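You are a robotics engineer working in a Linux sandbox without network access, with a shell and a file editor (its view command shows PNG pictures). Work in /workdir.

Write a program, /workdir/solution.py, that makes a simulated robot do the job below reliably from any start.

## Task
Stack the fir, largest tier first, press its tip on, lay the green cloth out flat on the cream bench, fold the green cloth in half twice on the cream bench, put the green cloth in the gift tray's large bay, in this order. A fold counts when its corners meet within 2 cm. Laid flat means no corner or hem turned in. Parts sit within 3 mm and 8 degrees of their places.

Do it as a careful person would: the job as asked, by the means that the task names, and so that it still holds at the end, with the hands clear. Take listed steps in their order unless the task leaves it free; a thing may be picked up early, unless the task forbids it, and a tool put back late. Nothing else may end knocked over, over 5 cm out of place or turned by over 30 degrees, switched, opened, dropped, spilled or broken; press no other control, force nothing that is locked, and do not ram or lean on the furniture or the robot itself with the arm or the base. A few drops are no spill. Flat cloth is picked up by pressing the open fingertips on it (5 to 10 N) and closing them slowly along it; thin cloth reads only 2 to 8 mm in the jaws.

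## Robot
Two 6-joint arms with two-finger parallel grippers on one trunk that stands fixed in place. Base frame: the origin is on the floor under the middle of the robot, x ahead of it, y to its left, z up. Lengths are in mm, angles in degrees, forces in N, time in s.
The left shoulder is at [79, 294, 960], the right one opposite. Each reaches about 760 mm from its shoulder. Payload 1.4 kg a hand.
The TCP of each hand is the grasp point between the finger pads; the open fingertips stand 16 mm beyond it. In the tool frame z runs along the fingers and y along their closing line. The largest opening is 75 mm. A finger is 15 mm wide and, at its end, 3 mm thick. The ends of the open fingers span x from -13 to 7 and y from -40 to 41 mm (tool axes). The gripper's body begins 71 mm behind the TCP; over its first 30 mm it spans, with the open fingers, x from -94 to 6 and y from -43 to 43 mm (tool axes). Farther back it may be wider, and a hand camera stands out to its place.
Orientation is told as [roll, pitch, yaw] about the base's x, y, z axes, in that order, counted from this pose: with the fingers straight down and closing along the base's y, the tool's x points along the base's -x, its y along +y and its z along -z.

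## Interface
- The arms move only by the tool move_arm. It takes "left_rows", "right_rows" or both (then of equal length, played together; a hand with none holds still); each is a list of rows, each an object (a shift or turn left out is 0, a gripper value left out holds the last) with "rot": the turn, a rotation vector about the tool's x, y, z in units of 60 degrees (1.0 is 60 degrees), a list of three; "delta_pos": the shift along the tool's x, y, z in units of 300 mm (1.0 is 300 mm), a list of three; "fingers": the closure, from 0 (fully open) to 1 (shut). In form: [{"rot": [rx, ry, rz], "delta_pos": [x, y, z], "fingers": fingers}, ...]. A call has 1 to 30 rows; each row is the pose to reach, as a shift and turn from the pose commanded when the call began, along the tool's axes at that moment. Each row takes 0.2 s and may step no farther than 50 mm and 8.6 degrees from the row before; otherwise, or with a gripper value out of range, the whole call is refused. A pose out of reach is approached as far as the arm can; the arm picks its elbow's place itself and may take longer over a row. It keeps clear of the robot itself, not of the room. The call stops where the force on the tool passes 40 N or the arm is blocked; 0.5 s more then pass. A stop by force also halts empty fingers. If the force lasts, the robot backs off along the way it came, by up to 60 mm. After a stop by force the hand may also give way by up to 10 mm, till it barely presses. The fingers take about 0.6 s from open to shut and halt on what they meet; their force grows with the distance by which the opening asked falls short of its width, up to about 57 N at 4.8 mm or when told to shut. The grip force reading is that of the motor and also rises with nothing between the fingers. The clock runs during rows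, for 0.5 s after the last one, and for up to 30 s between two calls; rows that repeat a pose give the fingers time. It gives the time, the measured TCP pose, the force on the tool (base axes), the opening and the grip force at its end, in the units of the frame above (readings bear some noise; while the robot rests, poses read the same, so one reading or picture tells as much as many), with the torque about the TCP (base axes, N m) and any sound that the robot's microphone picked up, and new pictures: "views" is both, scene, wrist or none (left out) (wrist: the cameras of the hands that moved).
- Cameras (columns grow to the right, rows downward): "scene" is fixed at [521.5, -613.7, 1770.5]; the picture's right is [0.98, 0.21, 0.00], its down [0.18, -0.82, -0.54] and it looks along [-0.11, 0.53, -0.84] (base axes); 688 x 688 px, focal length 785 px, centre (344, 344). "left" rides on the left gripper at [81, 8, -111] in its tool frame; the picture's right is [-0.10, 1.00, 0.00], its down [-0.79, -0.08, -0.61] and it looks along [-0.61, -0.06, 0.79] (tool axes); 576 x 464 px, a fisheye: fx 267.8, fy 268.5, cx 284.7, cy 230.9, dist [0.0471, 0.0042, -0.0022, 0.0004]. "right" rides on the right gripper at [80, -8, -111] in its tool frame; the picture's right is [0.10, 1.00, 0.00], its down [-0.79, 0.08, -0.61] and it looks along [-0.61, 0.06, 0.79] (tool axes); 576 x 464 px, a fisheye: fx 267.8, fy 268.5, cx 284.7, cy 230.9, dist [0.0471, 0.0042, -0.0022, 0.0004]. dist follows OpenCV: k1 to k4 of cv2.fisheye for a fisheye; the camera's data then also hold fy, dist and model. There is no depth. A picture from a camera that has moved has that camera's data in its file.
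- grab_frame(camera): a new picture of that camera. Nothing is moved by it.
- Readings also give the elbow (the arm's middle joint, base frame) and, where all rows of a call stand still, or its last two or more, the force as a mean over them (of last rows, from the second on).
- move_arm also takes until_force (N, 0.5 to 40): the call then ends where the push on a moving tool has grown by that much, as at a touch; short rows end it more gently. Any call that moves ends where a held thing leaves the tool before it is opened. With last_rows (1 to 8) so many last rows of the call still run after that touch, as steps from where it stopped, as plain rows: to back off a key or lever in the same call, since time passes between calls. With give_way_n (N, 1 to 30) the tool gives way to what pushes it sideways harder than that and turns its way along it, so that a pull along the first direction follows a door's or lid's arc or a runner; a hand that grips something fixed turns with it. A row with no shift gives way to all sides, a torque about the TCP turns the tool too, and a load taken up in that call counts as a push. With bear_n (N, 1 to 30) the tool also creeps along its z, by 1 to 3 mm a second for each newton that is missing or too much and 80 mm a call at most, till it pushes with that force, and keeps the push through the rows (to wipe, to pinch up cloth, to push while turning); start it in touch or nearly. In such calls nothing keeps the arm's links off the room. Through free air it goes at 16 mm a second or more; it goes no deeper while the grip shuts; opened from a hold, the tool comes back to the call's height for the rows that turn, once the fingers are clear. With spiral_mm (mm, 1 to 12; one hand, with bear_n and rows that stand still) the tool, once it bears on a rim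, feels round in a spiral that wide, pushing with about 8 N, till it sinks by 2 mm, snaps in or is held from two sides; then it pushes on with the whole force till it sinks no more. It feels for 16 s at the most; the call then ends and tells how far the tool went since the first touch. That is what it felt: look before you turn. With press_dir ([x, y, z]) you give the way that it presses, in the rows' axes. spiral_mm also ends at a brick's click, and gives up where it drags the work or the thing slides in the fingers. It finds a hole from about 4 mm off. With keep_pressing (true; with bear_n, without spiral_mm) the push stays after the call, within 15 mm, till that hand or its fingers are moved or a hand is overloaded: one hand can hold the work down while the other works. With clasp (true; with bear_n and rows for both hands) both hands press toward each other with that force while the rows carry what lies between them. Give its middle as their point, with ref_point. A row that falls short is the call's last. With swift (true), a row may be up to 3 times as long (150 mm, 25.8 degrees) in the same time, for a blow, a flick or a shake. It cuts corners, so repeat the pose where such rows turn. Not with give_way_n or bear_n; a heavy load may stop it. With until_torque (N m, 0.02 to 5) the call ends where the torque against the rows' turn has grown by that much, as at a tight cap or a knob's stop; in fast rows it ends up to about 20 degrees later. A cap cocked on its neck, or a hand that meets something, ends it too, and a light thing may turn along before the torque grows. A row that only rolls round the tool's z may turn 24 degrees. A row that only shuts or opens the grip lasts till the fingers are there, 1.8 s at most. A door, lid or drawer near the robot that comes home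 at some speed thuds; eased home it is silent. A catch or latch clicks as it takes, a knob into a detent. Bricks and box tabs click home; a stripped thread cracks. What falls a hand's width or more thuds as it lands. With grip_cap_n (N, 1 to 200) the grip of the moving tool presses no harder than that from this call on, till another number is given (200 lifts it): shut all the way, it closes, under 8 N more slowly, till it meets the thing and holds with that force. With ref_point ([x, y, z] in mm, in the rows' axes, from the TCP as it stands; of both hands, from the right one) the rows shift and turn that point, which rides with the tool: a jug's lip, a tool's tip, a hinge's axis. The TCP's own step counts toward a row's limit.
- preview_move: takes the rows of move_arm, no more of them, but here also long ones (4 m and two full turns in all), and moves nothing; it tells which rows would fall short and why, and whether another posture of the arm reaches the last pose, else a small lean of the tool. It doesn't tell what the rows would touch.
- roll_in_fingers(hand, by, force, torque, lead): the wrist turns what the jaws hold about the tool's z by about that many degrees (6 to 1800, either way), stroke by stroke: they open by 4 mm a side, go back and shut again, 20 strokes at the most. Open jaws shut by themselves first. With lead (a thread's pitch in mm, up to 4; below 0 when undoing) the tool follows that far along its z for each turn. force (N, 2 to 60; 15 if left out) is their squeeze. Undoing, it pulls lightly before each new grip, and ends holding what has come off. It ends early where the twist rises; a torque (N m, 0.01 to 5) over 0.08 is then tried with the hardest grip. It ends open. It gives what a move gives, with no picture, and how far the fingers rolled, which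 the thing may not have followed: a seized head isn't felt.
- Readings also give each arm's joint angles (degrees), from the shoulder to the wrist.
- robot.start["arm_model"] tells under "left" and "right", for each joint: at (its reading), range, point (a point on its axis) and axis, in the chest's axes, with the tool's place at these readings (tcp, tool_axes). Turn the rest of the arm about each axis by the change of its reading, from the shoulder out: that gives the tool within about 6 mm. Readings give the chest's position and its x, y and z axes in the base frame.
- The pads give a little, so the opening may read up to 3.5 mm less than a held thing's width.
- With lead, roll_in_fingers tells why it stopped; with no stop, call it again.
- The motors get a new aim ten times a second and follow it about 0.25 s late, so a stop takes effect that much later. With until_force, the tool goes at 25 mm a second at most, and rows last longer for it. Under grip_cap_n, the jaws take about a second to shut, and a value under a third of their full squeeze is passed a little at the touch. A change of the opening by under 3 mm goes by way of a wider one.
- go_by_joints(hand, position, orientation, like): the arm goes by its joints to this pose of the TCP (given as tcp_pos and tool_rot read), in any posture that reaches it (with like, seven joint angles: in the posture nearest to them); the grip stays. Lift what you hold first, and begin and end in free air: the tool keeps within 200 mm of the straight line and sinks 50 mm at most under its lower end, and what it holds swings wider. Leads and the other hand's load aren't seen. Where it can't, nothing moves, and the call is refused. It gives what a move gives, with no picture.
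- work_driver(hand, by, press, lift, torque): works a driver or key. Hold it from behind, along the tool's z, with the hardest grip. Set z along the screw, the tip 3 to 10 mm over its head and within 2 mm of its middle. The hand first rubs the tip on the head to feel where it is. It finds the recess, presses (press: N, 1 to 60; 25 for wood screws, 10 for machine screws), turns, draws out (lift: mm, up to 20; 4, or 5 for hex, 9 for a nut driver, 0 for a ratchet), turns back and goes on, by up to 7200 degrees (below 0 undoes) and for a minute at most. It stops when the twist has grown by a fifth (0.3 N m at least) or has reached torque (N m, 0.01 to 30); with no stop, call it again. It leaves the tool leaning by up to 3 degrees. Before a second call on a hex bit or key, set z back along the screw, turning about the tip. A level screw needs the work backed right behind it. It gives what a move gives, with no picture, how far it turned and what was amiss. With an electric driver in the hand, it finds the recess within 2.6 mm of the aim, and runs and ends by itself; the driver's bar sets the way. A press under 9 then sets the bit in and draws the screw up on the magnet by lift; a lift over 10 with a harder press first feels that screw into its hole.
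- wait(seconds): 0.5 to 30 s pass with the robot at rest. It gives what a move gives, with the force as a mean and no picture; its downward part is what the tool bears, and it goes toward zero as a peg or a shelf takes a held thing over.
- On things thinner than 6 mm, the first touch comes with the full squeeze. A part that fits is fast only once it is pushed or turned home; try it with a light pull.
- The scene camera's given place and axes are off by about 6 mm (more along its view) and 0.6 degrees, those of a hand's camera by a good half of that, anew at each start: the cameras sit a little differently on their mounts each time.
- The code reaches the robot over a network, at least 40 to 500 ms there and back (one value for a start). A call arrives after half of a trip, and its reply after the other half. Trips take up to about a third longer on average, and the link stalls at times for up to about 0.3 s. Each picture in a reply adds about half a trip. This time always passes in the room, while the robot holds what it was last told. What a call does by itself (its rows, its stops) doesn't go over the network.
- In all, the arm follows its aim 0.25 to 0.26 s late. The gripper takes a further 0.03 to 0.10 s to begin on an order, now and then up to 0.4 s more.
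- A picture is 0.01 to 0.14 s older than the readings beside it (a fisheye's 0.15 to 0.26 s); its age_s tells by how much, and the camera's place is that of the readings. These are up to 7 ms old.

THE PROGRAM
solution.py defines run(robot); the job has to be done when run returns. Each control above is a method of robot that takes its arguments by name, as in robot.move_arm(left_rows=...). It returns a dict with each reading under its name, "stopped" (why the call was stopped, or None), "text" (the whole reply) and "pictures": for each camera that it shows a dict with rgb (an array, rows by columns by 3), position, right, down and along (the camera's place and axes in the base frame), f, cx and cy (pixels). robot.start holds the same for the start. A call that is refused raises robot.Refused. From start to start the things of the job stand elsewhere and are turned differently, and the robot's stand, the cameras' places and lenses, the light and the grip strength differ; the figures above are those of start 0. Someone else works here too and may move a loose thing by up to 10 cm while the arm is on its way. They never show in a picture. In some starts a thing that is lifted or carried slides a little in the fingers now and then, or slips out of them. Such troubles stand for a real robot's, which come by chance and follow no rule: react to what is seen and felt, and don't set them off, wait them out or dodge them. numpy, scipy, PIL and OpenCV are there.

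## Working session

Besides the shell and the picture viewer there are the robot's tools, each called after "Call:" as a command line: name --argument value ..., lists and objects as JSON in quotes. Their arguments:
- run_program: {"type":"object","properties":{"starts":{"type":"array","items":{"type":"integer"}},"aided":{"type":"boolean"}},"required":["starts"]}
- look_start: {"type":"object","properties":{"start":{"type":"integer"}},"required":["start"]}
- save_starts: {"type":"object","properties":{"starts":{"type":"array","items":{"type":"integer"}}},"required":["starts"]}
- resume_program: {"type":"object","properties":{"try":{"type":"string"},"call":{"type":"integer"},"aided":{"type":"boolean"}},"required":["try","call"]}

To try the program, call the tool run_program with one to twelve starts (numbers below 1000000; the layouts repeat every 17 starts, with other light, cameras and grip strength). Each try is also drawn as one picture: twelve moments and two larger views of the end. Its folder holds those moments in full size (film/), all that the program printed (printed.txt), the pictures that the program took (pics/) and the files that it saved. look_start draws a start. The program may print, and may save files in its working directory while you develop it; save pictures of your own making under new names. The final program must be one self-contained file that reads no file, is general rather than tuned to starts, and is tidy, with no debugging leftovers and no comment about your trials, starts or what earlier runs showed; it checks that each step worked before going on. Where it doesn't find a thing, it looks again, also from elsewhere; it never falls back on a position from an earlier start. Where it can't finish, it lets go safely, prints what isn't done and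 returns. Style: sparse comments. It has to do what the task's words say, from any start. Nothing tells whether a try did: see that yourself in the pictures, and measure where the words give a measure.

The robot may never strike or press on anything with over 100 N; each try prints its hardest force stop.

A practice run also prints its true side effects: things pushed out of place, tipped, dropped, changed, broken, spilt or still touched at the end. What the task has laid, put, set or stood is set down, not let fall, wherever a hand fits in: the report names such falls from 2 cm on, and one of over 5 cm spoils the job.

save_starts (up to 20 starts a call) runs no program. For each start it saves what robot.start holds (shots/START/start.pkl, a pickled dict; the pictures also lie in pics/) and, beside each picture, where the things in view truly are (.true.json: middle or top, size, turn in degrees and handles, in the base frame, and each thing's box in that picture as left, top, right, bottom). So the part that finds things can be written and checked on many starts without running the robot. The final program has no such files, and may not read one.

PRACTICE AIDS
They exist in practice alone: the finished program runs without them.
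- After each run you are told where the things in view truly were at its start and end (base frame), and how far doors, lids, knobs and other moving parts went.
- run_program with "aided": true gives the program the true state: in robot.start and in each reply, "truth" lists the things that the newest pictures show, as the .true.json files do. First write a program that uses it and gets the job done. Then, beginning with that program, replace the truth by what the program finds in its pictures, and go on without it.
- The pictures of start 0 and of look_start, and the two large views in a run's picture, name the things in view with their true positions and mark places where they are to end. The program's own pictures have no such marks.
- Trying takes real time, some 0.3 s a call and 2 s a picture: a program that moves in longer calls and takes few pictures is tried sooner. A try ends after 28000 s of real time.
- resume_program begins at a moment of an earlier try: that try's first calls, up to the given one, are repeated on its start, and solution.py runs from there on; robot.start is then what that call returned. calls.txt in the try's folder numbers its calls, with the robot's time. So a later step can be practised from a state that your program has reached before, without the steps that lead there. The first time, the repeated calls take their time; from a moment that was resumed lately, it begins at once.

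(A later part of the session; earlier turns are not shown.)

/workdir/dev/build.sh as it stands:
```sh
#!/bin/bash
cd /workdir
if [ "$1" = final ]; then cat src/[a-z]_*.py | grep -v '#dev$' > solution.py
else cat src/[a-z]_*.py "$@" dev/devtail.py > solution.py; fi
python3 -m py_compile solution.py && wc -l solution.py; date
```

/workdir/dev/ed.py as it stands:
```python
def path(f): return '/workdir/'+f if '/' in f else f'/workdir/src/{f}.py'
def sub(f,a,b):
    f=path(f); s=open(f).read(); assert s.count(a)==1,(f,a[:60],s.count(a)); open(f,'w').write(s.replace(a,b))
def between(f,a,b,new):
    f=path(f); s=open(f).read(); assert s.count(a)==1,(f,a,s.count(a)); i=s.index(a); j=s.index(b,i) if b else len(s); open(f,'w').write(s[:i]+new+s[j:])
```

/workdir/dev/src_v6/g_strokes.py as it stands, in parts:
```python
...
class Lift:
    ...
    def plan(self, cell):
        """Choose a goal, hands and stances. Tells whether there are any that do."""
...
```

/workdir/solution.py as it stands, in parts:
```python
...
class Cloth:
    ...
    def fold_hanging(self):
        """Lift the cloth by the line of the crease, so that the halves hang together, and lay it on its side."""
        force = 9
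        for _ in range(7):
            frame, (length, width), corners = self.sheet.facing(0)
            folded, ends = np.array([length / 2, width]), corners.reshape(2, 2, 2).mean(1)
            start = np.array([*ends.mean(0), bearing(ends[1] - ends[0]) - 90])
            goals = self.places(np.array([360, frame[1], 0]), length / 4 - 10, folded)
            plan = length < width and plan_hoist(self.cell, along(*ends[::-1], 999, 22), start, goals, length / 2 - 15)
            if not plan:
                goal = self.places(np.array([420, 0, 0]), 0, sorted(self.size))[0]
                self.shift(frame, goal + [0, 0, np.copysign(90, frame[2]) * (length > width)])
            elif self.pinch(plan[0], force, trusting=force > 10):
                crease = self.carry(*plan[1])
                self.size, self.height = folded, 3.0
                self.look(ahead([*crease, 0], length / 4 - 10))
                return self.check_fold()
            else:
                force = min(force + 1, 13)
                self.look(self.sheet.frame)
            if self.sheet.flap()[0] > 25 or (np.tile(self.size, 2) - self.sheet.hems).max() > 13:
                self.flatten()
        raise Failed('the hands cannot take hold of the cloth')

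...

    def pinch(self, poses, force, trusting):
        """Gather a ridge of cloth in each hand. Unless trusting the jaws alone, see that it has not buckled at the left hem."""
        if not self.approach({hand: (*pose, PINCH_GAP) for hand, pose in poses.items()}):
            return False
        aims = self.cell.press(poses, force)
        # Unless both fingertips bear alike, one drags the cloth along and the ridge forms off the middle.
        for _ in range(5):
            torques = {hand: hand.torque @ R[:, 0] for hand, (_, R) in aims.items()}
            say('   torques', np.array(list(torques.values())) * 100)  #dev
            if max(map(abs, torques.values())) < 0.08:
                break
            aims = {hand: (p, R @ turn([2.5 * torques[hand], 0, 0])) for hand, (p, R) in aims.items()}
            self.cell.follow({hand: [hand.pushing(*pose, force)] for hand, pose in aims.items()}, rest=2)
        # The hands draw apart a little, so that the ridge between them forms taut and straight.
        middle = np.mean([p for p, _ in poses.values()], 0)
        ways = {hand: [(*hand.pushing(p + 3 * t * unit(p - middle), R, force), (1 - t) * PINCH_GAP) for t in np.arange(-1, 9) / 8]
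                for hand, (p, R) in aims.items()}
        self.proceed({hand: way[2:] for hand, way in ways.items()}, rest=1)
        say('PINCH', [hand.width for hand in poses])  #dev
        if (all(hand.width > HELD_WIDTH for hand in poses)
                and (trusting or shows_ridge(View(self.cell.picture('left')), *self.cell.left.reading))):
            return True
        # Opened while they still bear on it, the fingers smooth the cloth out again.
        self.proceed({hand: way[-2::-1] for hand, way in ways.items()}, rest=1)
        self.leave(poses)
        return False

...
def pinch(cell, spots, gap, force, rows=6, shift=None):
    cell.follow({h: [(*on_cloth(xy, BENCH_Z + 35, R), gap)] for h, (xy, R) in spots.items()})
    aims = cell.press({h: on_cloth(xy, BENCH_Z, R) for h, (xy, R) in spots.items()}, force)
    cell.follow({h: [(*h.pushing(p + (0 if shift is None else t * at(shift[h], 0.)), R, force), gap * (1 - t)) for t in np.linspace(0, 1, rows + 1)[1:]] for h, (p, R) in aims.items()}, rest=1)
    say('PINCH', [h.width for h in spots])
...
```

```bash
cd /workdir; uptime; ls -ld --time-style=full-iso runs/07[5-7]* | awk '{print $7,$9}'; grep -hE "PINCH|ridge|chk|stretch" runs/077_start*/say.txt | tr '\n' ';' | cut -c1-3000; ps aux --sort=-%cpu | head -4
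```

```text
 12:08:46 up 22:08,  0 users,  load average: 0.15, 0.12, 0.22
11:14:57.435383217 runs/075_start300
11:14:56.411383263 runs/075_start301
11:12:58.071388577 runs/075_start302
11:16:18.375379582 runs/075_start303
11:15:22.779382079 runs/075_start304
11:19:24.659371216 runs/075_start305
11:15:16.139382377 runs/075_start306
11:15:07.679382757 runs/075_start307
11:13:22.283387490 runs/075_start308
11:13:08.095388127 runs/075_start309
11:13:46.919386384 runs/075_start310
11:16:15.051379731 runs/075_start330
11:32:44.815335282 runs/076_start300
11:59:14.983263869 runs/077_start300
11:57:48.931267734 runs/077_start311
12:08:29.371238972 runs/077_start312
12:00:41.971259963 runs/077_start314
12:01:19.903258259 runs/077_start315
11:59:32.787263070 runs/077_start316
PINCH [1.9, 1.9];NOTE ridge29;PINCH [1.9, 1.9];NOTE ridge22;NOTE chk-2+4,3;PINCH [2.3];NOTE chk+0+1,5;PINCH [2.7];NOTE chk+2+0,7;PINCH [1.9, 1.9];NOTE ridge23;NOTE stretch22 True;PINCH [1.9, 1.9];NOTE ridge24;NOTE chk-1+7,4;PINCH [2.3];NOTE chk+0+0,3;PINCH [1.5];NOTE chk+2+0,6;PINCH [1.8, 1.8];NOTE ridge20;NOTE stretch15 False;NOTE stretch15 True;PINCH [1.8, 1.8];NOTE ridge20;NOTE chk-2+3,3;PINCH [2.2];NOTE chk+2+0,6;PINCH [2.2];NOTE chk+0+0,6;PINCH [1.8, 1.8];NOTE ridge19;NOTE stretch14 True;PINCH [1.8, 1.8];NOTE ridge19;NOTE chk-1+4,2;PINCH [2.3];NOTE chk+3+1,5;PINCH [2.1];NOTE chk-1+0,6;PINCH [1.8, 2.0];NOTE ridge19;NOTE stretch24 True;PINCH [2.0, 1.8];NOTE ridge19;NOTE chk-1+8,3;PINCH [2.1];NOTE chk+0+1,6;PINCH [1.6];NOTE chk+1+0,7;PINCH [1.8, 1.8];NOTE ridge18;NOTE stretch16 True;PINCH [1.8, 1.8];NOTE ridge17;NOTE chk+0+4,3;PINCH [2.2];NOTE chk+2+0,4;PINCH [2.2];NOTE chk+0+0,5;
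USER       PID %CPU %MEM    VSZ   RSS TTY      STAT START   TIME COMMAND
root      7573  0.8  0.0      0     0 ?        I    Dec23   8:19 [kdamond.0]
root         1  0.7  0.4  70552 17456 ?        S<Ll Dec23   9:39 /process_api --firecracker-init --addr 0.0.0.0:2024 --max-ws-buffer-size 32768 --block-local-connections --log-vsock-port 5002 --control-vsock-port 5001 --listen-vsock-port 2024 --tcp-readiness-only --auth-required
```

```bash
cd /workdir/dev; python3 - <<'E'
from ed import *
sub('h_cloth','''        force = 9
        for _ in range(7):''','''        misses = 0
        for _ in range(8):''')
sub('h_cloth','self.pinch(plan[0], force, trusting=force > 10):','self.pinch(plan[0], min(9 + misses, 13), inspect=misses < 2):')
sub('h_cloth','force = min(force + 1, 13)','misses += 1')
sub('h_cloth','''    def pinch(self, poses, force, trusting):
        """Gather a ridge of cloth in each hand. Unless trusting the jaws alone, see that it has not buckled at the left hem."""''','''    def pinch(self, poses, force, inspect):
        """Gather a ridge of cloth in each hand. The left one, which is apt to buckle, can be inspected by camera."""''')
sub('h_cloth','(trusting or shows_ridge','(not inspect or shows_ridge')
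E
cd ..; dev/build.sh final; cp solution.py dev/final_v30.py; cp -r src dev/src_v30; diff dev/final_v29.py solution.py; python3 -m pyflakes solution.py 2>/dev/null; grep -nE "\b(say|stash|snap|wrist|trace|seen|step)\(|VAR|open\(" solution.py
```

```text
2294 solution.py
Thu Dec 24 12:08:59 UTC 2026
1758a1759,1768
> def shows_ridge(view, p, R):
>     """Whether a hand's view has cloth standing up between its dark, shut fingertips."""
>     u, v = np.int32(view.project(p + 5 * R[:, 0]))
>     patch = view.rgb[v - 12:v + 36, u - 18:u + 19, 1]
>     finger, cloth = np.median(patch[-6:]), np.median(patch[:6])
>     beside = cv2.morphologyEx(patch, cv2.MORPH_OPEN, np.ones((1, 13)))
>     between = (beside < finger + 0.2 * (cloth - finger)) & (patch - beside > 0.25 * (cloth - finger))
>     return between[:, 7:-7].any(1).sum() > 10
> 
> 
1994,1995c2004,2005
<         force = 9
<         for _ in range(7):
---
>         misses = 0
>         for _ in range(8):
2004c2014
<             elif self.pinch(plan[0], force):
---
>             elif self.pinch(plan[0], min(9 + misses, 13), inspect=misses < 2):
2010c2020
<                 force = min(force + 1, 13)
---
>                 misses += 1
2213,2214c2223,2224
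<     def pinch(self, poses, force):
<         """Gather a ridge of cloth in each hand."""
---
>     def pinch(self, poses, force, inspect):
>         """Gather a ridge of cloth in each hand. The left one, which is apt to buckle, can be inspected by camera."""
2227,2229c2237,2241
<         self.proceed({hand: [(*hand.pushing(p + 3 * t * unit(p - middle), R, force), (1 - t) * PINCH_GAP) for t in np.arange(1, 9) / 8]
<                       for hand, (p, R) in aims.items()}, rest=1)
<         if all(hand.width > HELD_WIDTH for hand in poses):
---
>         ways = {hand: [(*hand.pushing(p + 3 * t * unit(p - middle), R, force), (1 - t) * PINCH_GAP) for t in np.arange(-1, 9) / 8]
>                 for hand, (p, R) in aims.items()}
>         self.proceed({hand: way[2:] for hand, way in ways.items()}, rest=1)
>         if (all(hand.width > HELD_WIDTH for hand in poses)
>                 and (not inspect or shows_ridge(View(self.cell.picture('left')), *self.cell.left.reading))):
2231c2243,2244
<         self.proceed({hand: [(p + 5 * UP, R), (p + 5 * UP, R, 25)] for hand, (p, R) in poses.items()}, rest=1)
---
>         # Opened while they still bear on it, the fingers smooth the cloth out again.
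>         self.proceed({hand: way[-2::-1] for hand, way in ways.items()}, rest=1)
```

Call:
run_program --starts '[317,318,319,320,321,322,323,324,325,326]'

```text
start 317: the program ran to its end; ended at 668 s after 278 calls; force stops 0; side effects: none; picture: runs/078_start317/film.png
truly, at the start (base frame, mm): largest fir tier middle [266.0, -36.0, 748.0], turned 132.0 degrees; large fir tier middle [360.0, -103.0, 748.0], turned -87.0 degrees; middle fir tier middle [615.0, -72.0, 748.0], turned 130.0 degrees; small fir tier middle [507.0, -109.0, 748.0], turned -55.0 degrees; smallest fir tier middle [513.0, -31.0, 748.0], turned 56.0 degrees; fir tip middle [370.0, -17.0, 755.0], turned 168.0 degrees; green cloth middle [514.0, 241.0, 742.0], its own corners [[328.0, 344.0, 741.0], [593.0, 229.0, 742.0], [717.0, 161.0, 741.0], [556.0, 278.0, 741.0]], 65% lying open; cream bench top [507.0, 5.0, 740.0], turned -90.0 degrees; gift tray's large bay top [482.0, -290.0, 745.0], turned -90.0 degrees; fir tree foot middle [317.0, -240.0, 809.0], turned -90.0 degrees; gift tray middle [432.0, -290.0, 755.0], turned -90.0 degrees
truly, at the end (base frame, mm): largest fir tier middle [317.0, -243.0, 787.0], turned 104.0 degrees; large fir tier middle [317.0, -243.0, 804.0], turned -94.0 degrees; middle fir tier middle [317.0, -243.0, 821.0], turned 18.0 degrees; small fir tier middle [317.0, -243.0, 838.0], turned -125.0 degrees; smallest fir tier middle [317.0, -242.0, 855.0], turned -10.0 degrees; fir tip middle [317.0, -242.0, 880.0], turned 119.0 degrees; green cloth middle [493.0, -298.0, 748.0], its own corners [[428.0, -199.0, 746.0], [429.0, -201.0, 747.0], [437.0, -203.0, 748.0], [433.0, -207.0, 748.0]], 27% lying open; cream bench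 top [507.0, 5.0, 740.0], turned -90.0 degrees; gift tray's large bay top [482.0, -290.0, 745.0], turned -90.0 degrees; fir tree foot middle [317.0, -242.0, 809.0], turned -90.0 degrees; gift tray middle [432.0, -290.0, 755.0], turned -90.0 degrees

start 318: the program ran to its end; ended at 659 s after 298 calls; force stops 0; side effects: none; picture: runs/078_start318/film.png
truly, at the start (base frame, mm): largest fir tier middle [412.0, -43.0, 748.0], turned 80.0 degrees; large fir tier middle [508.0, -81.0, 748.0], turned 107.0 degrees; middle fir tier middle [310.0, -87.0, 748.0], turned -36.0 degrees; small fir tier middle [646.0, -115.0, 748.0], turned -69.0 degrees; smallest fir tier middle [495.0, 1.0, 748.0], turned 158.0 degrees; fir tip middle [341.0, -5.0, 755.0], turned 101.0 degrees; green cloth middle [459.0, 219.0, 742.0], its own corners [[281.0, 335.0, 741.0], [537.0, 201.0, 742.0], [656.0, 125.0, 741.0], [504.0, 253.0, 741.0]], 65% lying open; cream bench top [507.0, 5.0, 740.0], turned -90.0 degrees; gift tray's large bay top [482.0, -290.0, 745.0], turned -90.0 degrees; fir tree foot middle [317.0, -240.0, 809.0], turned -90.0 degrees; gift tray middle [432.0, -290.0, 755.0], turned -90.0 degrees
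truly, at the end (base frame, mm): largest fir tier middle [316.0, -243.0, 787.0], turned -12.0 degrees; large fir tier middle [316.0, -243.0, 804.0], turned 48.0 degrees; middle fir tier middle [316.0, -243.0, 821.0], turned -77.0 degrees; small fir tier middle [316.0, -243.0, 838.0], turned -131.0 degrees; smallest fir tier middle [316.0, -243.0, 855.0], turned 77.0 degrees; fir tip middle [316.0, -242.0, 879.0], turned 41.0 degrees; green cloth middle [490.0, -291.0, 748.0], its own corners [[426.0, -192.0, 746.0], [427.0, -195.0, 747.0], [422.0, -202.0, 747.0], [419.0, -209.0, 749.0]], 27% lying open; cream bench top [507.0, 5.0, 740.0], turned -90.0 degrees; gift tray's large bay top [482.0, -290.0, 745.0], turned -90.0 degrees; fir tree foot middle [316.0, -242.0, 809.0], turned -90.0 degrees; gift tray middle [432.0, -290.0, 755.0], turned -90.0 degrees

start 319: the program ran to its end; ended at 585 s after 265 calls; force stops 0; side effects: none; picture: runs/078_start319/film.png
truly, at the start (base frame, mm): largest fir tier middle [333.0, -121.0, 748.0], turned -88.0 degrees; large fir tier middle [541.0, -78.0, 748.0], turned 85.0 degrees; middle fir tier middle [263.0, -8.0, 748.0], turned -1.0 degrees; small fir tier middle [352.0, -41.0, 748.0], turned 48.0 degrees; smallest fir tier middle [480.0, 8.0, 748.0], turned 116.0 degrees; fir tip middle [393.0, -120.0, 755.0], turned 9.0 degrees; green cloth middle [378.0, 235.0, 742.0], its own corners [[210.0, 365.0, 741.0], [454.0, 210.0, 742.0], [566.0, 125.0, 741.0], [426.0, 264.0, 741.0]], 65% lying open; cream bench top [457.0, 5.0, 740.0], turned -90.0 degrees; gift tray's large bay top [432.0, -290.0, 745.0], turned -90.0 degrees; fir tree foot middle [267.0, -240.0, 809.0], turned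 -90.0 degrees; gift tray middle [382.0, -290.0, 755.0], turned -90.0 degrees
truly, at the end (base frame, mm): largest fir tier middle [268.0, -241.0, 787.0], turned -164.0 degrees; large fir tier middle [268.0, -241.0, 804.0], turned 16.0 degrees; middle fir tier middle [268.0, -241.0, 821.0], turned -42.0 degrees; small fir tier middle [267.0, -241.0, 838.0], turned 12.0 degrees; smallest fir tier middle [267.0, -241.0, 855.0], turned 33.0 degrees; fir tip middle [267.0, -241.0, 879.0], turned -14.0 degrees; green cloth middle [435.0, -293.0, 748.0], its own corners [[364.0, -202.0, 746.0], [362.0, -205.0, 746.0], [366.0, -204.0, 748.0], [362.0, -210.0, 749.0]], 26% lying open; cream bench top [457.0, 5.0, 740.0], turned -90.0 degrees; gift tray's large bay top [432.0, -290.0, 745.0], turned -90.0 degrees; fir tree foot middle [267.0, -241.0, 809.0], turned -90.0 degrees; gift tray middle [382.0, -290.0, 755.0], turned -90.0 degrees

start 320: the program ran to its end; ended at 704 s after 284 calls; force stops 0; side effects: none; picture: runs/078_start320/film.png
truly, at the start (base frame, mm): largest fir tier middle [437.0, -62.0, 748.0], turned 166.0 degrees; large fir tier middle [665.0, -67.0, 748.0], turned 126.0 degrees; middle fir tier middle [244.0, -120.0, 748.0], turned 87.0 degrees; small fir tier middle [312.0, -40.0, 748.0], turned 161.0 degrees; smallest fir tier middle [513.0, -63.0, 748.0], turned 153.0 degrees; fir tip middle [573.0, -62.0, 755.0], turned -71.0 degrees; green cloth middle [457.0, 208.0, 742.0], its own corners [[320.0, 371.0, 741.0], [526.0, 168.0, 742.0], [617.0, 61.0, 741.0], [509.0, 228.0, 741.0]], 64% lying open; cream bench top [507.0, 5.0, 740.0], turned -90.0 degrees; gift tray's large bay top [482.0, -290.0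, 745.0], turned -90.0 degrees; fir tree foot middle [317.0, -240.0, 809.0], turned -90.0 degrees; gift tray middle [432.0, -290.0, 755.0], turned -90.0 degrees
truly, at the end (base frame, mm): largest fir tier middle [316.0, -239.0, 787.0], turned 109.0 degrees; large fir tier middle [316.0, -239.0, 804.0], turned 79.0 degrees; middle fir tier middle [316.0, -240.0, 821.0], turned 79.0 degrees; small fir tier middle [316.0, -240.0, 838.0], turned 129.0 degrees; smallest fir tier middle [316.0, -240.0, 855.0], turned 90.0 degrees; fir tip middle [316.0, -240.0, 880.0], turned -128.0 degrees; green cloth middle [489.0, -291.0, 748.0], its own corners [[421.0, -197.0, 746.0], [419.0, -198.0, 746.0], [427.0, -198.0, 748.0], [421.0, -206.0, 748.0]], 27% lying open; cream bench top [507.0, 5.0, 740.0], turned -90.0 degrees; gift tray's large bay top [482.0, -290.0, 745.0], turned -90.0 degrees; fir tree foot middle [317.0, -240.0, 809.0], turned -90.0 degrees; gift tray middle [432.0, -290.0, 755.0], turned -90.0 degrees

start 321: the program ran to its end; ended at 708 s after 306 calls; force stops 0; side effects: none; picture: runs/078_start321/film.png
truly, at the start (base frame, mm): largest fir tier middle [401.0, -59.0, 748.0], turned -110.0 degrees; large fir tier middle [649.0, 43.0, 748.0], turned -144.0 degrees; middle fir tier middle [311.0, -34.0, 748.0], turned 90.0 degrees; small fir tier middle [550.0, 18.0, 748.0], turned -8.0 degrees; smallest fir tier middle [448.0, 33.0, 748.0], turned 122.0 degrees; fir tip middle [616.0, -72.0, 755.0], turned -136.0 degrees; green cloth middle [543.0, 252.0, 742.0], its own corners [[352.0, 344.0, 741.0], [623.0, 245.0, 742.0], [750.0, 185.0, 741.0], [583.0, 292.0, 741.0]], 65% lying open; cream bench top [557.0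, 55.0, 740.0], turned -90.0 degrees; gift tray's large bay top [532.0, -240.0, 745.0], turned -90.0 degrees; fir tree foot middle [367.0, -190.0, 809.0], turned -90.0 degrees; gift tray middle [482.0, -240.0, 755.0], turned -90.0 degrees
truly, at the end (base frame, mm): largest fir tier middle [367.0, -190.0, 787.0], turned -107.0 degrees; large fir tier middle [367.0, -191.0, 804.0], turned 151.0 degrees; middle fir tier middle [367.0, -191.0, 821.0], turned 75.0 degrees; small fir tier middle [367.0, -191.0, 838.0], turned 0.0 degrees; smallest fir tier middle [367.0, -191.0, 855.0], turned 60.0 degrees; fir tip middle [366.0, -190.0, 879.0], turned 172.0 degrees; green cloth middle [539.0, -241.0, 748.0], its own corners [[472.0, -145.0, 746.0], [472.0, -148.0, 747.0], [478.0, -147.0, 748.0], [474.0, -153.0, 749.0]], 27% lying open; cream bench top [557.0, 55.0, 740.0], turned -90.0 degrees; gift tray's large bay top [532.0, -240.0, 745.0], turned -90.0 degrees; fir tree foot middle [366.0, -191.0, 809.0], turned -90.0 degrees; gift tray middle [482.0, -240.0, 755.0], turned -90.0 degrees

start 322: the program ran to its end; ended at 573 s after 259 calls; force stops 0; side effects: none; picture: runs/078_start322/film.png
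truly, at the start (base frame, mm): largest fir tier middle [330.0, -145.0, 748.0], turned 59.0 degrees; large fir tier middle [505.0, -100.0, 748.0], turned -123.0 degrees; middle fir tier middle [244.0, -79.0, 748.0], turned -62.0 degrees; small fir tier middle [335.0, -59.0, 748.0], turned 7.0 degrees; smallest fir tier middle [427.0, -69.0, 748.0], turned -146.0 degrees; fir tip middle [202.0, -183.0, 755.0], turned -64.0 degrees; green cloth middle [446.0, 168.0, 742.0], its own corners [[269.0, 287.0, 741.0], [523.0, 149.0, 742.0], [640.0, 70.0, 741.0], [491.0, 201.0, 741.0]], 64% lying open; cream bench top [457.0, -45.0, 740.0], turned -90.0 degrees; gift tray's large bay top [432.0, -340.0, 745.0], turned -90.0 degrees; fir tree foot middle [267.0, -290.0, 809.0], turned -90.0 degrees; gift tray middle [382.0, -340.0, 755.0], turned -90.0 degrees
truly, at the end (base frame, mm): largest fir tier middle [266.0, -292.0, 787.0], turned 38.0 degrees; large fir tier middle [266.0, -292.0, 804.0], turned 174.0 degrees; middle fir tier middle [266.0, -292.0, 821.0], turned -92.0 degrees; small fir tier middle [266.0, -292.0, 838.0], turned -32.0 degrees; smallest fir tier middle [266.0, -292.0, 855.0], turned 155.0 degrees; fir tip middle [266.0, -293.0, 879.0], turned -43.0 degrees; green cloth middle [443.0, -341.0, 748.0], its own corners [[373.0, -250.0, 746.0], [372.0, -252.0, 746.0], [377.0, -250.0, 748.0], [373.0, -255.0, 749.0]], 26% lying open; cream bench top [457.0, -45.0, 740.0], turned -90.0 degrees; gift tray's large bay top [432.0, -340.0, 745.0], turned -90.0 degrees; fir tree foot middle [266.0, -293.0, 809.0], turned -89.0 degrees; gift tray middle [382.0, -340.0, 755.0], turned -90.0 degrees

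start 323: the program ran to its end; ended at 611 s after 264 calls; force stops 0; side effects: none; picture: runs/078_start323/film.png
truly, at the start (base frame, mm): largest fir tier middle [271.0, 13.0, 748.0], turned 148.0 degrees; large fir tier middle [526.0, -23.0, 748.0], turned -95.0 degrees; middle fir tier middle [359.0, 57.0, 748.0], turned -61.0 degrees; small fir tier middle [607.0, -57.0, 748.0], turned -74.0 degrees; smallest fir tier middle [395.0, -84.0, 748.0], turned -167.0 degrees; fir tip middle [454.0, -74.0, 755.0], turned 111.0 degrees; green cloth middle [484.0, 314.0, 742.0], its own corners [[339.0, 469.0, 741.0], [555.0, 278.0, 742.0], [652.0, 175.0, 741.0], [537.0, 334.0, 741.0]], 65% lying open; cream bench top [507.0, 55.0, 740.0], turned -90.0 degrees; gift tray's large bay top [482.0, -240.0, 745.0], turned -90.0 degrees; fir tree foot middle [317.0, -190.0, 809.0], turned -90.0 degrees; gift tray middle [432.0, -240.0, 755.0], turned -90.0 degrees
truly, at the end (base frame, mm): largest fir tier middle [317.0, -191.0, 787.0], turned 107.0 degrees; large fir tier middle [317.0, -192.0, 804.0], turned -152.0 degrees; middle fir tier middle [317.0, -192.0, 821.0], turned -117.0 degrees; small fir tier middle [317.0, -191.0, 838.0], turned -143.0 degrees; smallest fir tier middle [317.0, -191.0, 855.0], turned 157.0 degrees; fir tip middle [317.0, -191.0, 879.0], turned 74.0 degrees; green cloth middle [491.0, -242.0, 748.0], its own corners [[424.0, -146.0, 746.0], [421.0, -149.0, 746.0], [429.0, -148.0, 748.0], [424.0, -155.0, 749.0]], 26% lying open; cream bench top [507.0, 55.0, 740.0], turned -90.0 degrees; gift tray's large bay top [482.0, -240.0, 745.0], turned -90.0 degrees; fir tree foot middle [317.0, -191.0, 809.0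], turned -90.0 degrees; gift tray middle [432.0, -240.0, 755.0], turned -90.0 degrees

start 324: the program ran to its end; ended at 647 s after 261 calls; force stops 0; side effects: none; picture: runs/078_start324/film.png
truly, at the start (base frame, mm): largest fir tier middle [375.0, -70.0, 748.0], turned -91.0 degrees; large fir tier middle [572.0, -104.0, 748.0], turned 12.0 degrees; middle fir tier middle [238.0, -157.0, 748.0], turned -81.0 degrees; small fir tier middle [218.0, -70.0, 748.0], turned -119.0 degrees; smallest fir tier middle [432.0, -144.0, 748.0], turned -145.0 degrees; fir tip middle [357.0, -156.0, 755.0], turned 7.0 degrees; green cloth middle [472.0, 143.0, 742.0], its own corners [[288.0, 251.0, 741.0], [550.0, 129.0, 742.0], [672.0, 55.0, 741.0], [516.0, 178.0, 741.0]], 65% lying open; cream bench top [457.0, -45.0, 740.0], turned -90.0 degrees; gift tray's large bay top [432.0, -340.0, 745.0], turned -90.0 degrees; fir tree foot middle [267.0, -290.0, 809.0], turned -90.0 degrees; gift tray middle [382.0, -340.0, 755.0], turned -90.0 degrees
truly, at the end (base frame, mm): largest fir tier middle [267.0, -290.0, 787.0], turned -143.0 degrees; large fir tier middle [267.0, -290.0, 804.0], turned -45.0 degrees; middle fir tier middle [267.0, -290.0, 821.0], turned -78.0 degrees; small fir tier middle [267.0, -290.0, 838.0], turned -102.0 degrees; smallest fir tier middle [267.0, -290.0, 855.0], turned 176.0 degrees; fir tip middle [267.0, -290.0, 879.0], turned -16.0 degrees; green cloth middle [440.0, -341.0, 748.0], its own corners [[376.0, -245.0, 746.0], [374.0, -247.0, 746.0], [378.0, -246.0, 748.0], [372.0, -254.0, 751.0]], 26% lying open; cream bench top [457.0, -45.0, 740.0], turned -90.0 degrees; gift tray's large bay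 top [432.0, -340.0, 745.0], turned -90.0 degrees; fir tree foot middle [267.0, -290.0, 809.0], turned -90.0 degrees; gift tray middle [382.0, -340.0, 755.0], turned -90.0 degrees

start 325: the program ran to its end; ended at 563 s after 266 calls; force stops 0; side effects: none; picture: runs/078_start325/film.png
truly, at the start (base frame, mm): largest fir tier middle [478.0, -87.0, 748.0], turned 127.0 degrees; large fir tier middle [691.0, -71.0, 748.0], turned -129.0 degrees; middle fir tier middle [393.0, -137.0, 748.0], turned 168.0 degrees; small fir tier middle [556.0, -177.0, 748.0], turned -100.0 degrees; smallest fir tier middle [566.0, -78.0, 748.0], turned 65.0 degrees; fir tip middle [331.0, -121.0, 755.0], turned -26.0 degrees; green cloth middle [519.0, 178.0, 742.0], its own corners [[338.0, 290.0, 741.0], [597.0, 162.0, 742.0], [717.0, 88.0, 741.0], [563.0, 213.0, 741.0]], 65% lying open; cream bench top [557.0, -45.0, 740.0], turned -90.0 degrees; gift tray's large bay top [532.0, -340.0, 745.0], turned -90.0 degrees; fir tree foot middle [367.0, -290.0, 809.0], turned -90.0 degrees; gift tray middle [482.0, -340.0, 755.0], turned -90.0 degrees
truly, at the end (base frame, mm): largest fir tier middle [369.0, -288.0, 787.0], turned 77.0 degrees; large fir tier middle [369.0, -288.0, 804.0], turned 164.0 degrees; middle fir tier middle [369.0, -288.0, 821.0], turned 172.0 degrees; small fir tier middle [369.0, -288.0, 838.0], turned -152.0 degrees; smallest fir tier middle [369.0, -288.0, 855.0], turned 2.0 degrees; fir tip middle [369.0, -288.0, 880.0], turned -43.0 degrees; green cloth middle [537.0, -334.0, 748.0], its own corners [[476.0, -235.0, 746.0], [477.0, -238.0, 747.0], [474.0, -239.0, 747.0], [469.0, -247.0, 748.0]], 28% lying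 open; cream bench top [557.0, -45.0, 740.0], turned -90.0 degrees; gift tray's large bay top [532.0, -340.0, 745.0], turned -90.0 degrees; fir tree foot middle [368.0, -288.0, 809.0], turned -90.0 degrees; gift tray middle [482.0, -340.0, 755.0], turned -90.0 degrees

start 326: the program ran to its end; ended at 689 s after 284 calls; force stops 0; side effects: none; picture: runs/078_start326/film.png
truly, at the start (base frame, mm): largest fir tier middle [432.0, -137.0, 748.0], turned -89.0 degrees; large fir tier middle [564.0, -148.0, 748.0], turned -126.0 degrees; middle fir tier middle [327.0, -132.0, 748.0], turned 52.0 degrees; small fir tier middle [583.0, -225.0, 748.0], turned -55.0 degrees; smallest fir tier middle [685.0, -131.0, 748.0], turned 111.0 degrees; fir tip middle [463.0, -201.0, 755.0], turned -3.0 degrees; green cloth middle [538.0, 130.0, 742.0], its own corners [[334.0, 189.0, 741.0], [617.0, 135.0, 742.0], [753.0, 97.0, 741.0], [573.0, 173.0, 741.0]], 65% lying open; cream bench top [557.0, -95.0, 740.0], turned -90.0 degrees; gift tray's large bay top [532.0, -390.0, 745.0], turned -90.0 degrees; fir tree foot middle [367.0, -340.0, 809.0], turned -90.0 degrees; gift tray middle [482.0, -390.0, 755.0], turned -90.0 degrees
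truly, at the end (base frame, mm): largest fir tier middle [366.0, -340.0, 787.0], turned -122.0 degrees; large fir tier middle [366.0, -339.0, 804.0], turned 167.0 degrees; middle fir tier middle [366.0, -339.0, 821.0], turned 1.0 degrees; small fir tier middle [366.0, -339.0, 838.0], turned -120.0 degrees; smallest fir tier middle [366.0, -340.0, 855.0], turned 29.0 degrees; fir tip middle [366.0, -340.0, 880.0], turned -36.0 degrees; green cloth middle [544.0, -391.0, 748.0], its own corners [[482.0, -295.0, 746.0], [480.0, -297.0, 746.0], [477.0, -299.0, 748.0], [473.0, -305.0, 752.0]], 27% lying open; cream bench top [557.0, -95.0, 740.0], turned -90.0 degrees; gift tray's large bay top [532.0, -390.0, 745.0], turned -90.0 degrees; fir tree foot middle [366.0, -340.0, 809.0], turned -90.0 degrees; gift tray middle [482.0, -390.0, 755.0], turned -90.0 degrees
```

```bash
cd /workdir; wc -c runs/078_*/printed.txt; grep -ciE "thud|left the|leaves|slip" runs/078_*/calls.txt; sed -n 20,22p runs/078_start318/calls.txt | cut -c1-300; python3 - <<'E'
import numpy as np
from scipy.spatial.distance import pdist
C={317:[[428,-199,746],[429,-201,747],[437,-203,748],[433,-207,748]],318:[[426,-192,746],[427,-195,747],[422,-202,747],[419,-209,749]],319:[[364,-202,746],[362,-205,746],[366,-204,748],[362,-210,749]],320:[[421,-197,746],[419,-198,746],[427,-198,748],[421,-206,748]],321:[[472,-145,746],[472,-148,747],[478,-147,748],[474,-153,749]],322:[[373,-250,746],[372,-252,746],[377,-250,748],[373,-255,749]],323:[[424,-146,746],[421,-149,746],[429,-148,748],[424,-155,749]],324:[[376,-245,746],[374,-247,746],[378,-246,748],[372,-254,751]],325:[[476,-235,746],[477,-238,747],[474,-239,747],[469,-247,748]],326:[[482,-295,746],[480,-297,746],[477,-299,748],[473,-305,752]]}
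print({k:round(pdist(v).max(),1) for k,v in C.items()})
E
cd dev; python3 ustage.py 78 200; cmp ../solution.py final_v30.py && echo same
```

```text
0 runs/078_start317/printed.txt
0 runs/078_start318/printed.txt
0 runs/078_start319/printed.txt
0 runs/078_start320/printed.txt
0 runs/078_start321/printed.txt
0 runs/078_start322/printed.txt
0 runs/078_start323/printed.txt
0 runs/078_start324/printed.txt
0 runs/078_start325/printed.txt
0 runs/078_start326/printed.txt
0 total
runs/078_start317/calls.txt:0
runs/078_start318/calls.txt:0
runs/078_start319/calls.txt:0
runs/078_start320/calls.txt:0
runs/078_start321/calls.txt:0
runs/078_start322/calls.txt:0
runs/078_start323/calls.txt:0
runs/078_start324/calls.txt:0
runs/078_start325/calls.txt:0
runs/078_start326/calls.txt:0
20 51.0 s move_arm
21 55.5 s move_arm
22 60.7 s move_arm
{317: np.float64(10.0), 318: np.float64(18.6), 319: np.float64(8.8), 320: np.float64(10.0), 321: np.float64(8.8), 322: np.float64(6.5), 323: np.float64(9.5), 324: np.float64(11.0), 325: np.float64(14.0), 326: np.float64(14.7)}
same
```

View /workdir/dev/a.jpg

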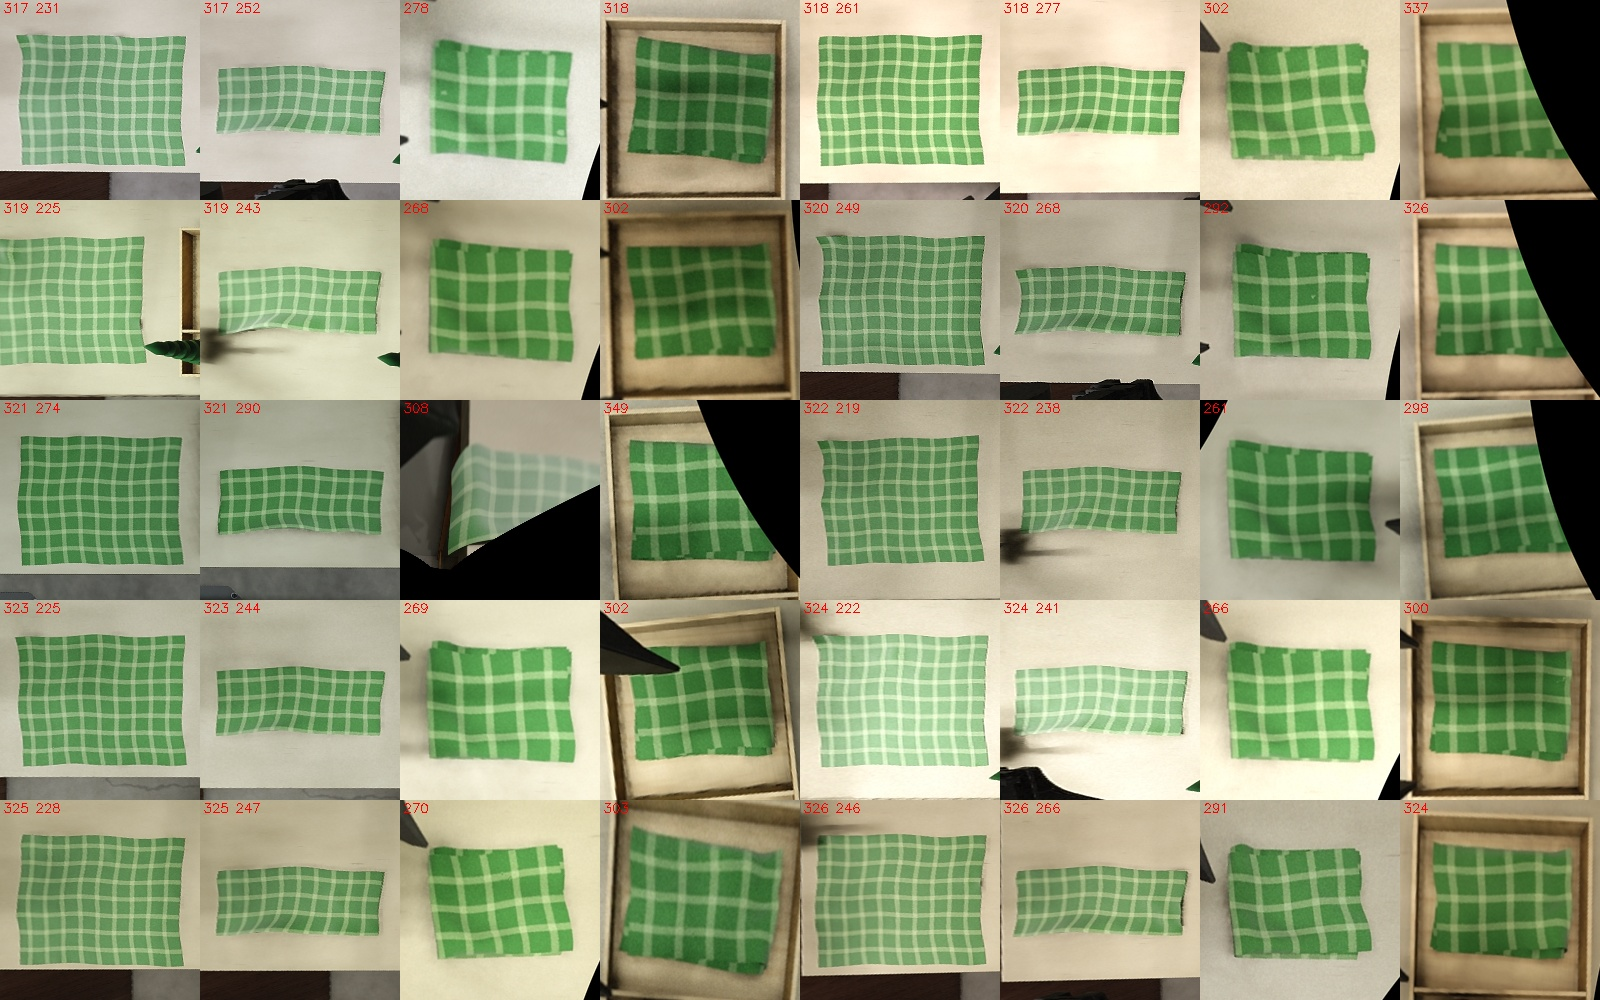

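View /workdir/runs/078_start318/film.png

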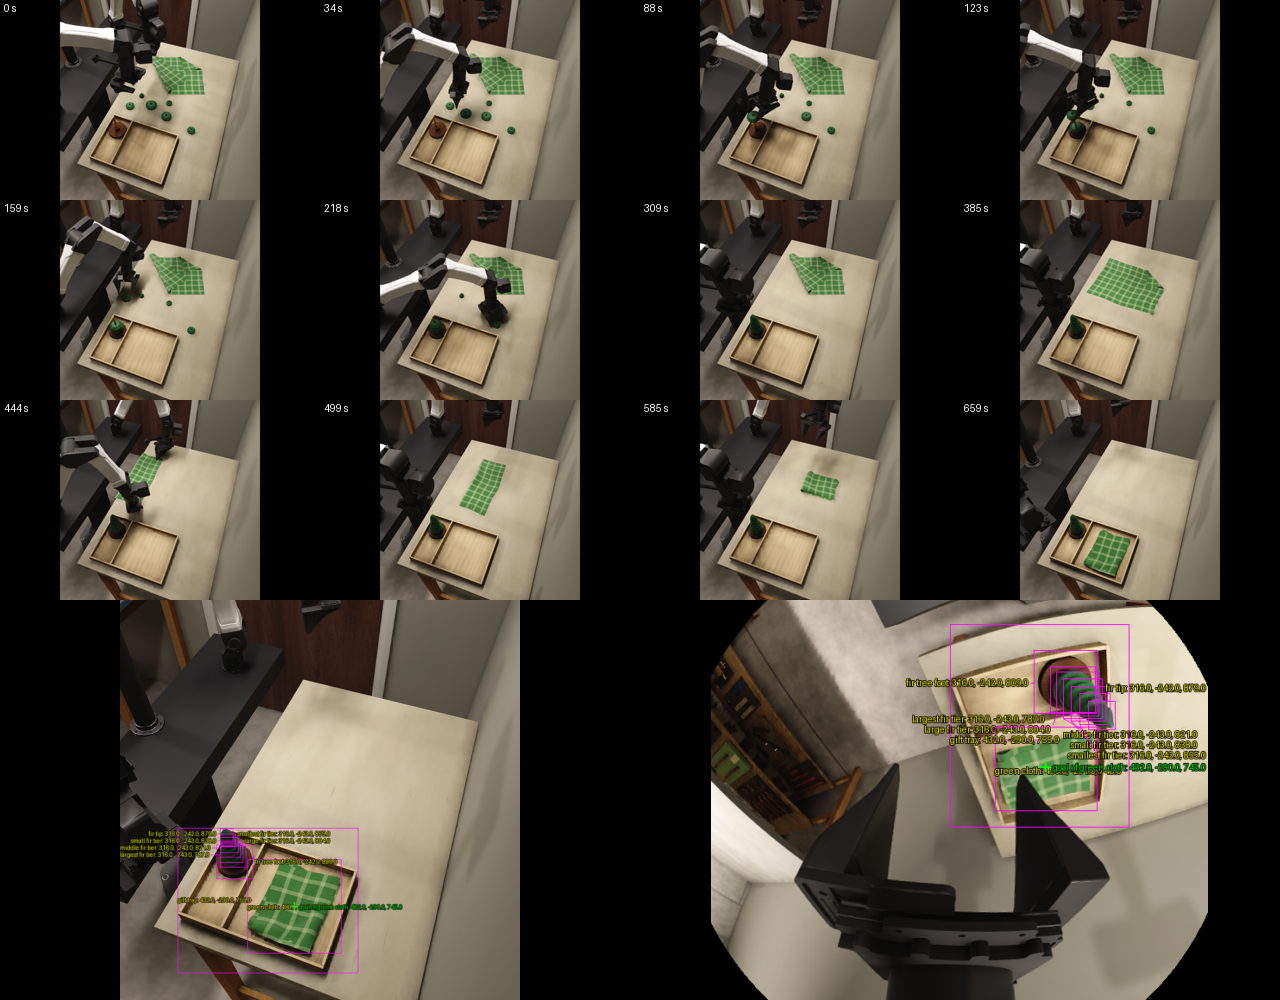

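```bash
cd /workdir; for d in runs/078_*; do echo -n "${d##*start}: "; ls $d/pics/*.png | sed -E 's/.*\/0*([0-9]+)_(.).*/\1\2/' | tr '\n' ' '; echo; done; cat dev/pics.py; grep -n "def build" -A48 src/e_fir.py
```

```text
317: 0l 0r 0s 6s 7r 9r 10r 18r 20r 31s 32r 44r 45r 57s 58r 72r 82r 84r 96s 97r 106r 108r 117s 118r 127r 128r 143s 144r 153r 154r 165s 167s 168s 169l 170l 171l 172r 184s 185r 186l 202s 203r 204l 215s 216r 217l 231s 232l 233r 244l 252s 253l 261s 262l 269s 270l 278l 279l 280l 289l 290l 298l 299l 306l 307l 309r 318r 
318: 0l 0r 0s 6s 7r 9r 10r 19r 22r 23r 25r 26r 28r 31s 32r 42r 44r 56s 57r 66r 67r 75r 76r 88s 89r 92s 93r 101r 103r 115s 116r 130r 138r 139r 149s 150r 158r 159r 170s 171r 178r 180r 194s 195s 196s 197l 198l 199l 200r 212s 213r 214l 230s 231r 232l 244s 245r 246l 261s 262l 263r 269l 277s 278l 285s 286l 293s 294l 302l 303l 304l 313l 315l 323l 324l 326r 336r 337r 
319: 0l 0r 0s 3s 7r 8r 10r 18r 19r 32s 33r 46s 47r 55r 57r 67s 68r 78r 79r 89s 90r 98r 99r 110s 111r 119r 120r 135s 136r 145r 146r 158s 160s 161s 162l 163l 164l 165r 176s 177r 178l 195s 196r 197l 208s 209r 210l 225s 226l 227r 237l 243s 244l 251s 252l 259s 260l 268l 269l 270l 279l 280l 290l 291l 293r 302r 
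320: 0l 0r 0s 3s 7r 9r 10r 21r 23r 35s 36r 52r 64r 65r 77s 78r 89r 91r 101s 102r 111r 113r 123s 124r 133r 134r 147s 148r 160r 169r 171r 182s 184s 185s 186l 187l 188l 189r 200s 201r 202l 218s 219r 220l 232s 233r 234l 249s 250l 251r 261l 268s 269l 276s 277l 283s 284l 292l 293l 294l 302l 303l 313l 314l 316r 325r 326r 
321: 0l 0r 0s 6s 7r 9r 10r 22r 23r 35s 38l 39l 41l 61r 72r 73r 88s 89r 97r 99r 109s 110r 124r 132r 133r 142s 143r 151r 152r 163s 164r 177r 185r 186r 200s 202s 203s 204l 213s 214l 215r 225s 227r 228l 244s 245r 246l 258s 259r 260l 274s 275l 276r 282l 290s 291l 299s 300l 306s 307l 308l 316l 317l 326l 327l 337l 339r 348r 349r 
322: 0l 0r 0s 6s 7r 9r 10r 19r 21r 27r 29r 42s 43r 52r 54r 64s 65r 74r 75r 86s 87r 95r 97r 108s 109r 117r 118r 129s 130r 137r 138r 148s 150s 151s 152l 153l 154l 155r 168s 169r 170l 186s 187r 188l 201s 202r 203l 219s 220l 221r 231l 238s 239l 245s 246l 252s 253l 261l 262l 263l 273l 274l 284l 285l 287r 297r 298r 
323: 0l 0r 0s 6s 7r 9r 10r 18r 19r 31s 32r 42r 44r 56s 57r 67r 69r 79s 80r 95r 105r 106r 115s 116r 125r 126r 135s 136r 145r 146r 156s 158s 159s 160l 161l 162l 163r 175s 176r 177l 193s 194r 195l 207s 208r 209l 225s 226l 227r 237l 244s 245l 252s 253l 260s 261l 269l 270l 279l 281l 289l 292r 301r 302r 
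324: 0l 0r 0s 3s 7r 9r 10r 12r 13r 25r 26r 38s 39r 42s 43r 44r 46r 57r 59r 69s 70r 78r 79r 90s 91r 101r 102r 112s 113r 122r 123r 134s 135r 144r 145r 156s 158s 159s 160l 161l 162l 163r 174s 175r 176l 193s 194r 195l 206s 207r 208l 222s 223l 224r 235l 241s 242l 249s 250l 257s 258l 266l 267l 268l 278l 279l 287l 289l 291r 300r 
325: 0l 0r 0s 6s 7r 9r 10r 19r 21r 33s 34r 50r 59r 60r 72s 73r 83r 84r 95s 96r 105r 107r 119s 120r 128r 129r 139s 140r 150r 151r 163s 165s 166s 167l 168l 169l 170r 180s 181r 182l 198s 199r 200l 212s 213r 214l 228s 229l 230r 240l 247s 248l 254s 255l 261s 262l 270l 271l 272l 281l 282l 291l 294r 303r 
326: 0l 0r 0s 6s 7r 9r 10r 19r 21r 33s 34r 44r 46r 57s 58r 68r 71r 72r 74r 75r 77r 80s 81r 91r 92r 103s 104r 113r 115r 124s 125r 139r 147r 148r 158s 159r 168r 169r 180s 182s 183s 184l 185l 186l 187r 199s 200r 201l 217s 218r 219l 231s 232r 233l 246s 247l 248r 259l 266s 267l 274s 275l 282s 283l 291l 293r 304l 305l 313l 316r 324r 
# pics.py RUN:START SIZE COLS name[@x,y,half] ... : top-down views of the pictures of an unaided run (green patch centred)
from lib import *
import json
r,s=sys.argv[1].split(':'); d=f'/workdir/runs/{int(r):03d}_start{s}/pics/'; W=int(sys.argv[2]); ims=[]
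for a in sys.argv[4:]:
    f=glob.glob(d+a+'_*.png')[0]; im=cv2.imread(f); g=im.astype(float); m=np.uint8((g[...,1]-g[...,2])/(g.sum(2)/3+10)>.15)
    m=cv2.morphologyEx(m,cv2.MORPH_CLOSE,np.ones((9,9))); c=max(cv2.findContours(m,cv2.RETR_EXTERNAL,cv2.CHAIN_APPROX_NONE)[0],key=cv2.contourArea)
    x,y,w,h=cv2.boundingRect(c); n=int(max(w,h)*1.15+10)
    im=cv2.resize(cv2.getRectSubPix(im,(n,n),(x+w/2,y+h/2)),(W,W),interpolation=cv2.INTER_CUBIC); cv2.putText(im,f.split('/')[-1],(3,12),0,.45,(0,0,255),1); ims.append(im)
sheet(ims,int(sys.argv[3]))
151:    def build(self):
152-        cell = self.cell
153-        self.survey(cell.camera)
154-        seat = FIRST_SEAT_Z
155-        for part in TIERS + [TIP]:
156-            for attempt in range(16):
157-                felt = self.mount(part, seat)
158-                if felt and self.seen_seated(seat):
159-                    break
160-                for hand in cell.hands:
161-                    if hand.load:
162-                        hand.load = 0.0
163-                        self.rescue(part, hand.pose[0][:2])
164-                if attempt % 3 == 2 and part in cell.parts:
165-                    self.nudge(part)
166-                self.survey()
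167-                if attempt % 5 == 3 or part not in cell.parts:
168-                    self.rescue(part, cell.parts.pop(part, cell.post))
169-                if part not in cell.parts and (felt or self.seen_seated(seat)):
170-                    break
171-            else:
172-                raise Failed(f'the {part.name} is not on the fir')
173-            self.loose.remove(part)
174-            seat += part.height
175-        if 'snap' not in cell.heard:
176-            raise Failed('the tip did not snap onto the post')
177-
178-    def survey(self, view=None):
179-        """Find the foot and the loose parts; a hand looks for what the scene camera misses."""
180-        cell = self.cell
181-        view = view or cell.overlook(cell.bench_points())
182-        self.last_seen, cell.parts = self.last_seen | cell.parts, {}
183-        cell.note_tray(view)
184-        self.note_foot(view)
185-        self.note_parts(view)
186-        cell.warm_up(cell.right)
187-        for hand, x, y, lean in ((cell.right, 400, -80, 22), (cell.right, 300, -200, 0), (cell.right, 420, -330, 25),
188-                                 (cell.left, 380, 60, 15), (cell.left, 380, 280, 15)):
189-            if all(part in cell.parts for part in self.loose) and cell.post is not None:
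190-                break
191-            cell.warm_up(hand)
192-            cell.make_way(cell.other(hand))
193-            p = np.array([x, cell.bench[1] + y, 940.0])
194-            cell.travel(hand, p, attitude(bearing(p - SHOULDER[hand.side]), lean), 75, views='wrist')
195-            view = cell.glance(hand)
196-            self.note_foot(view)
197-            self.note_parts(view)
198-        say('survey', cell.post, {p.name: c for p, c in cell.parts.items()})  #dev
199-        if cell.post is None:
```

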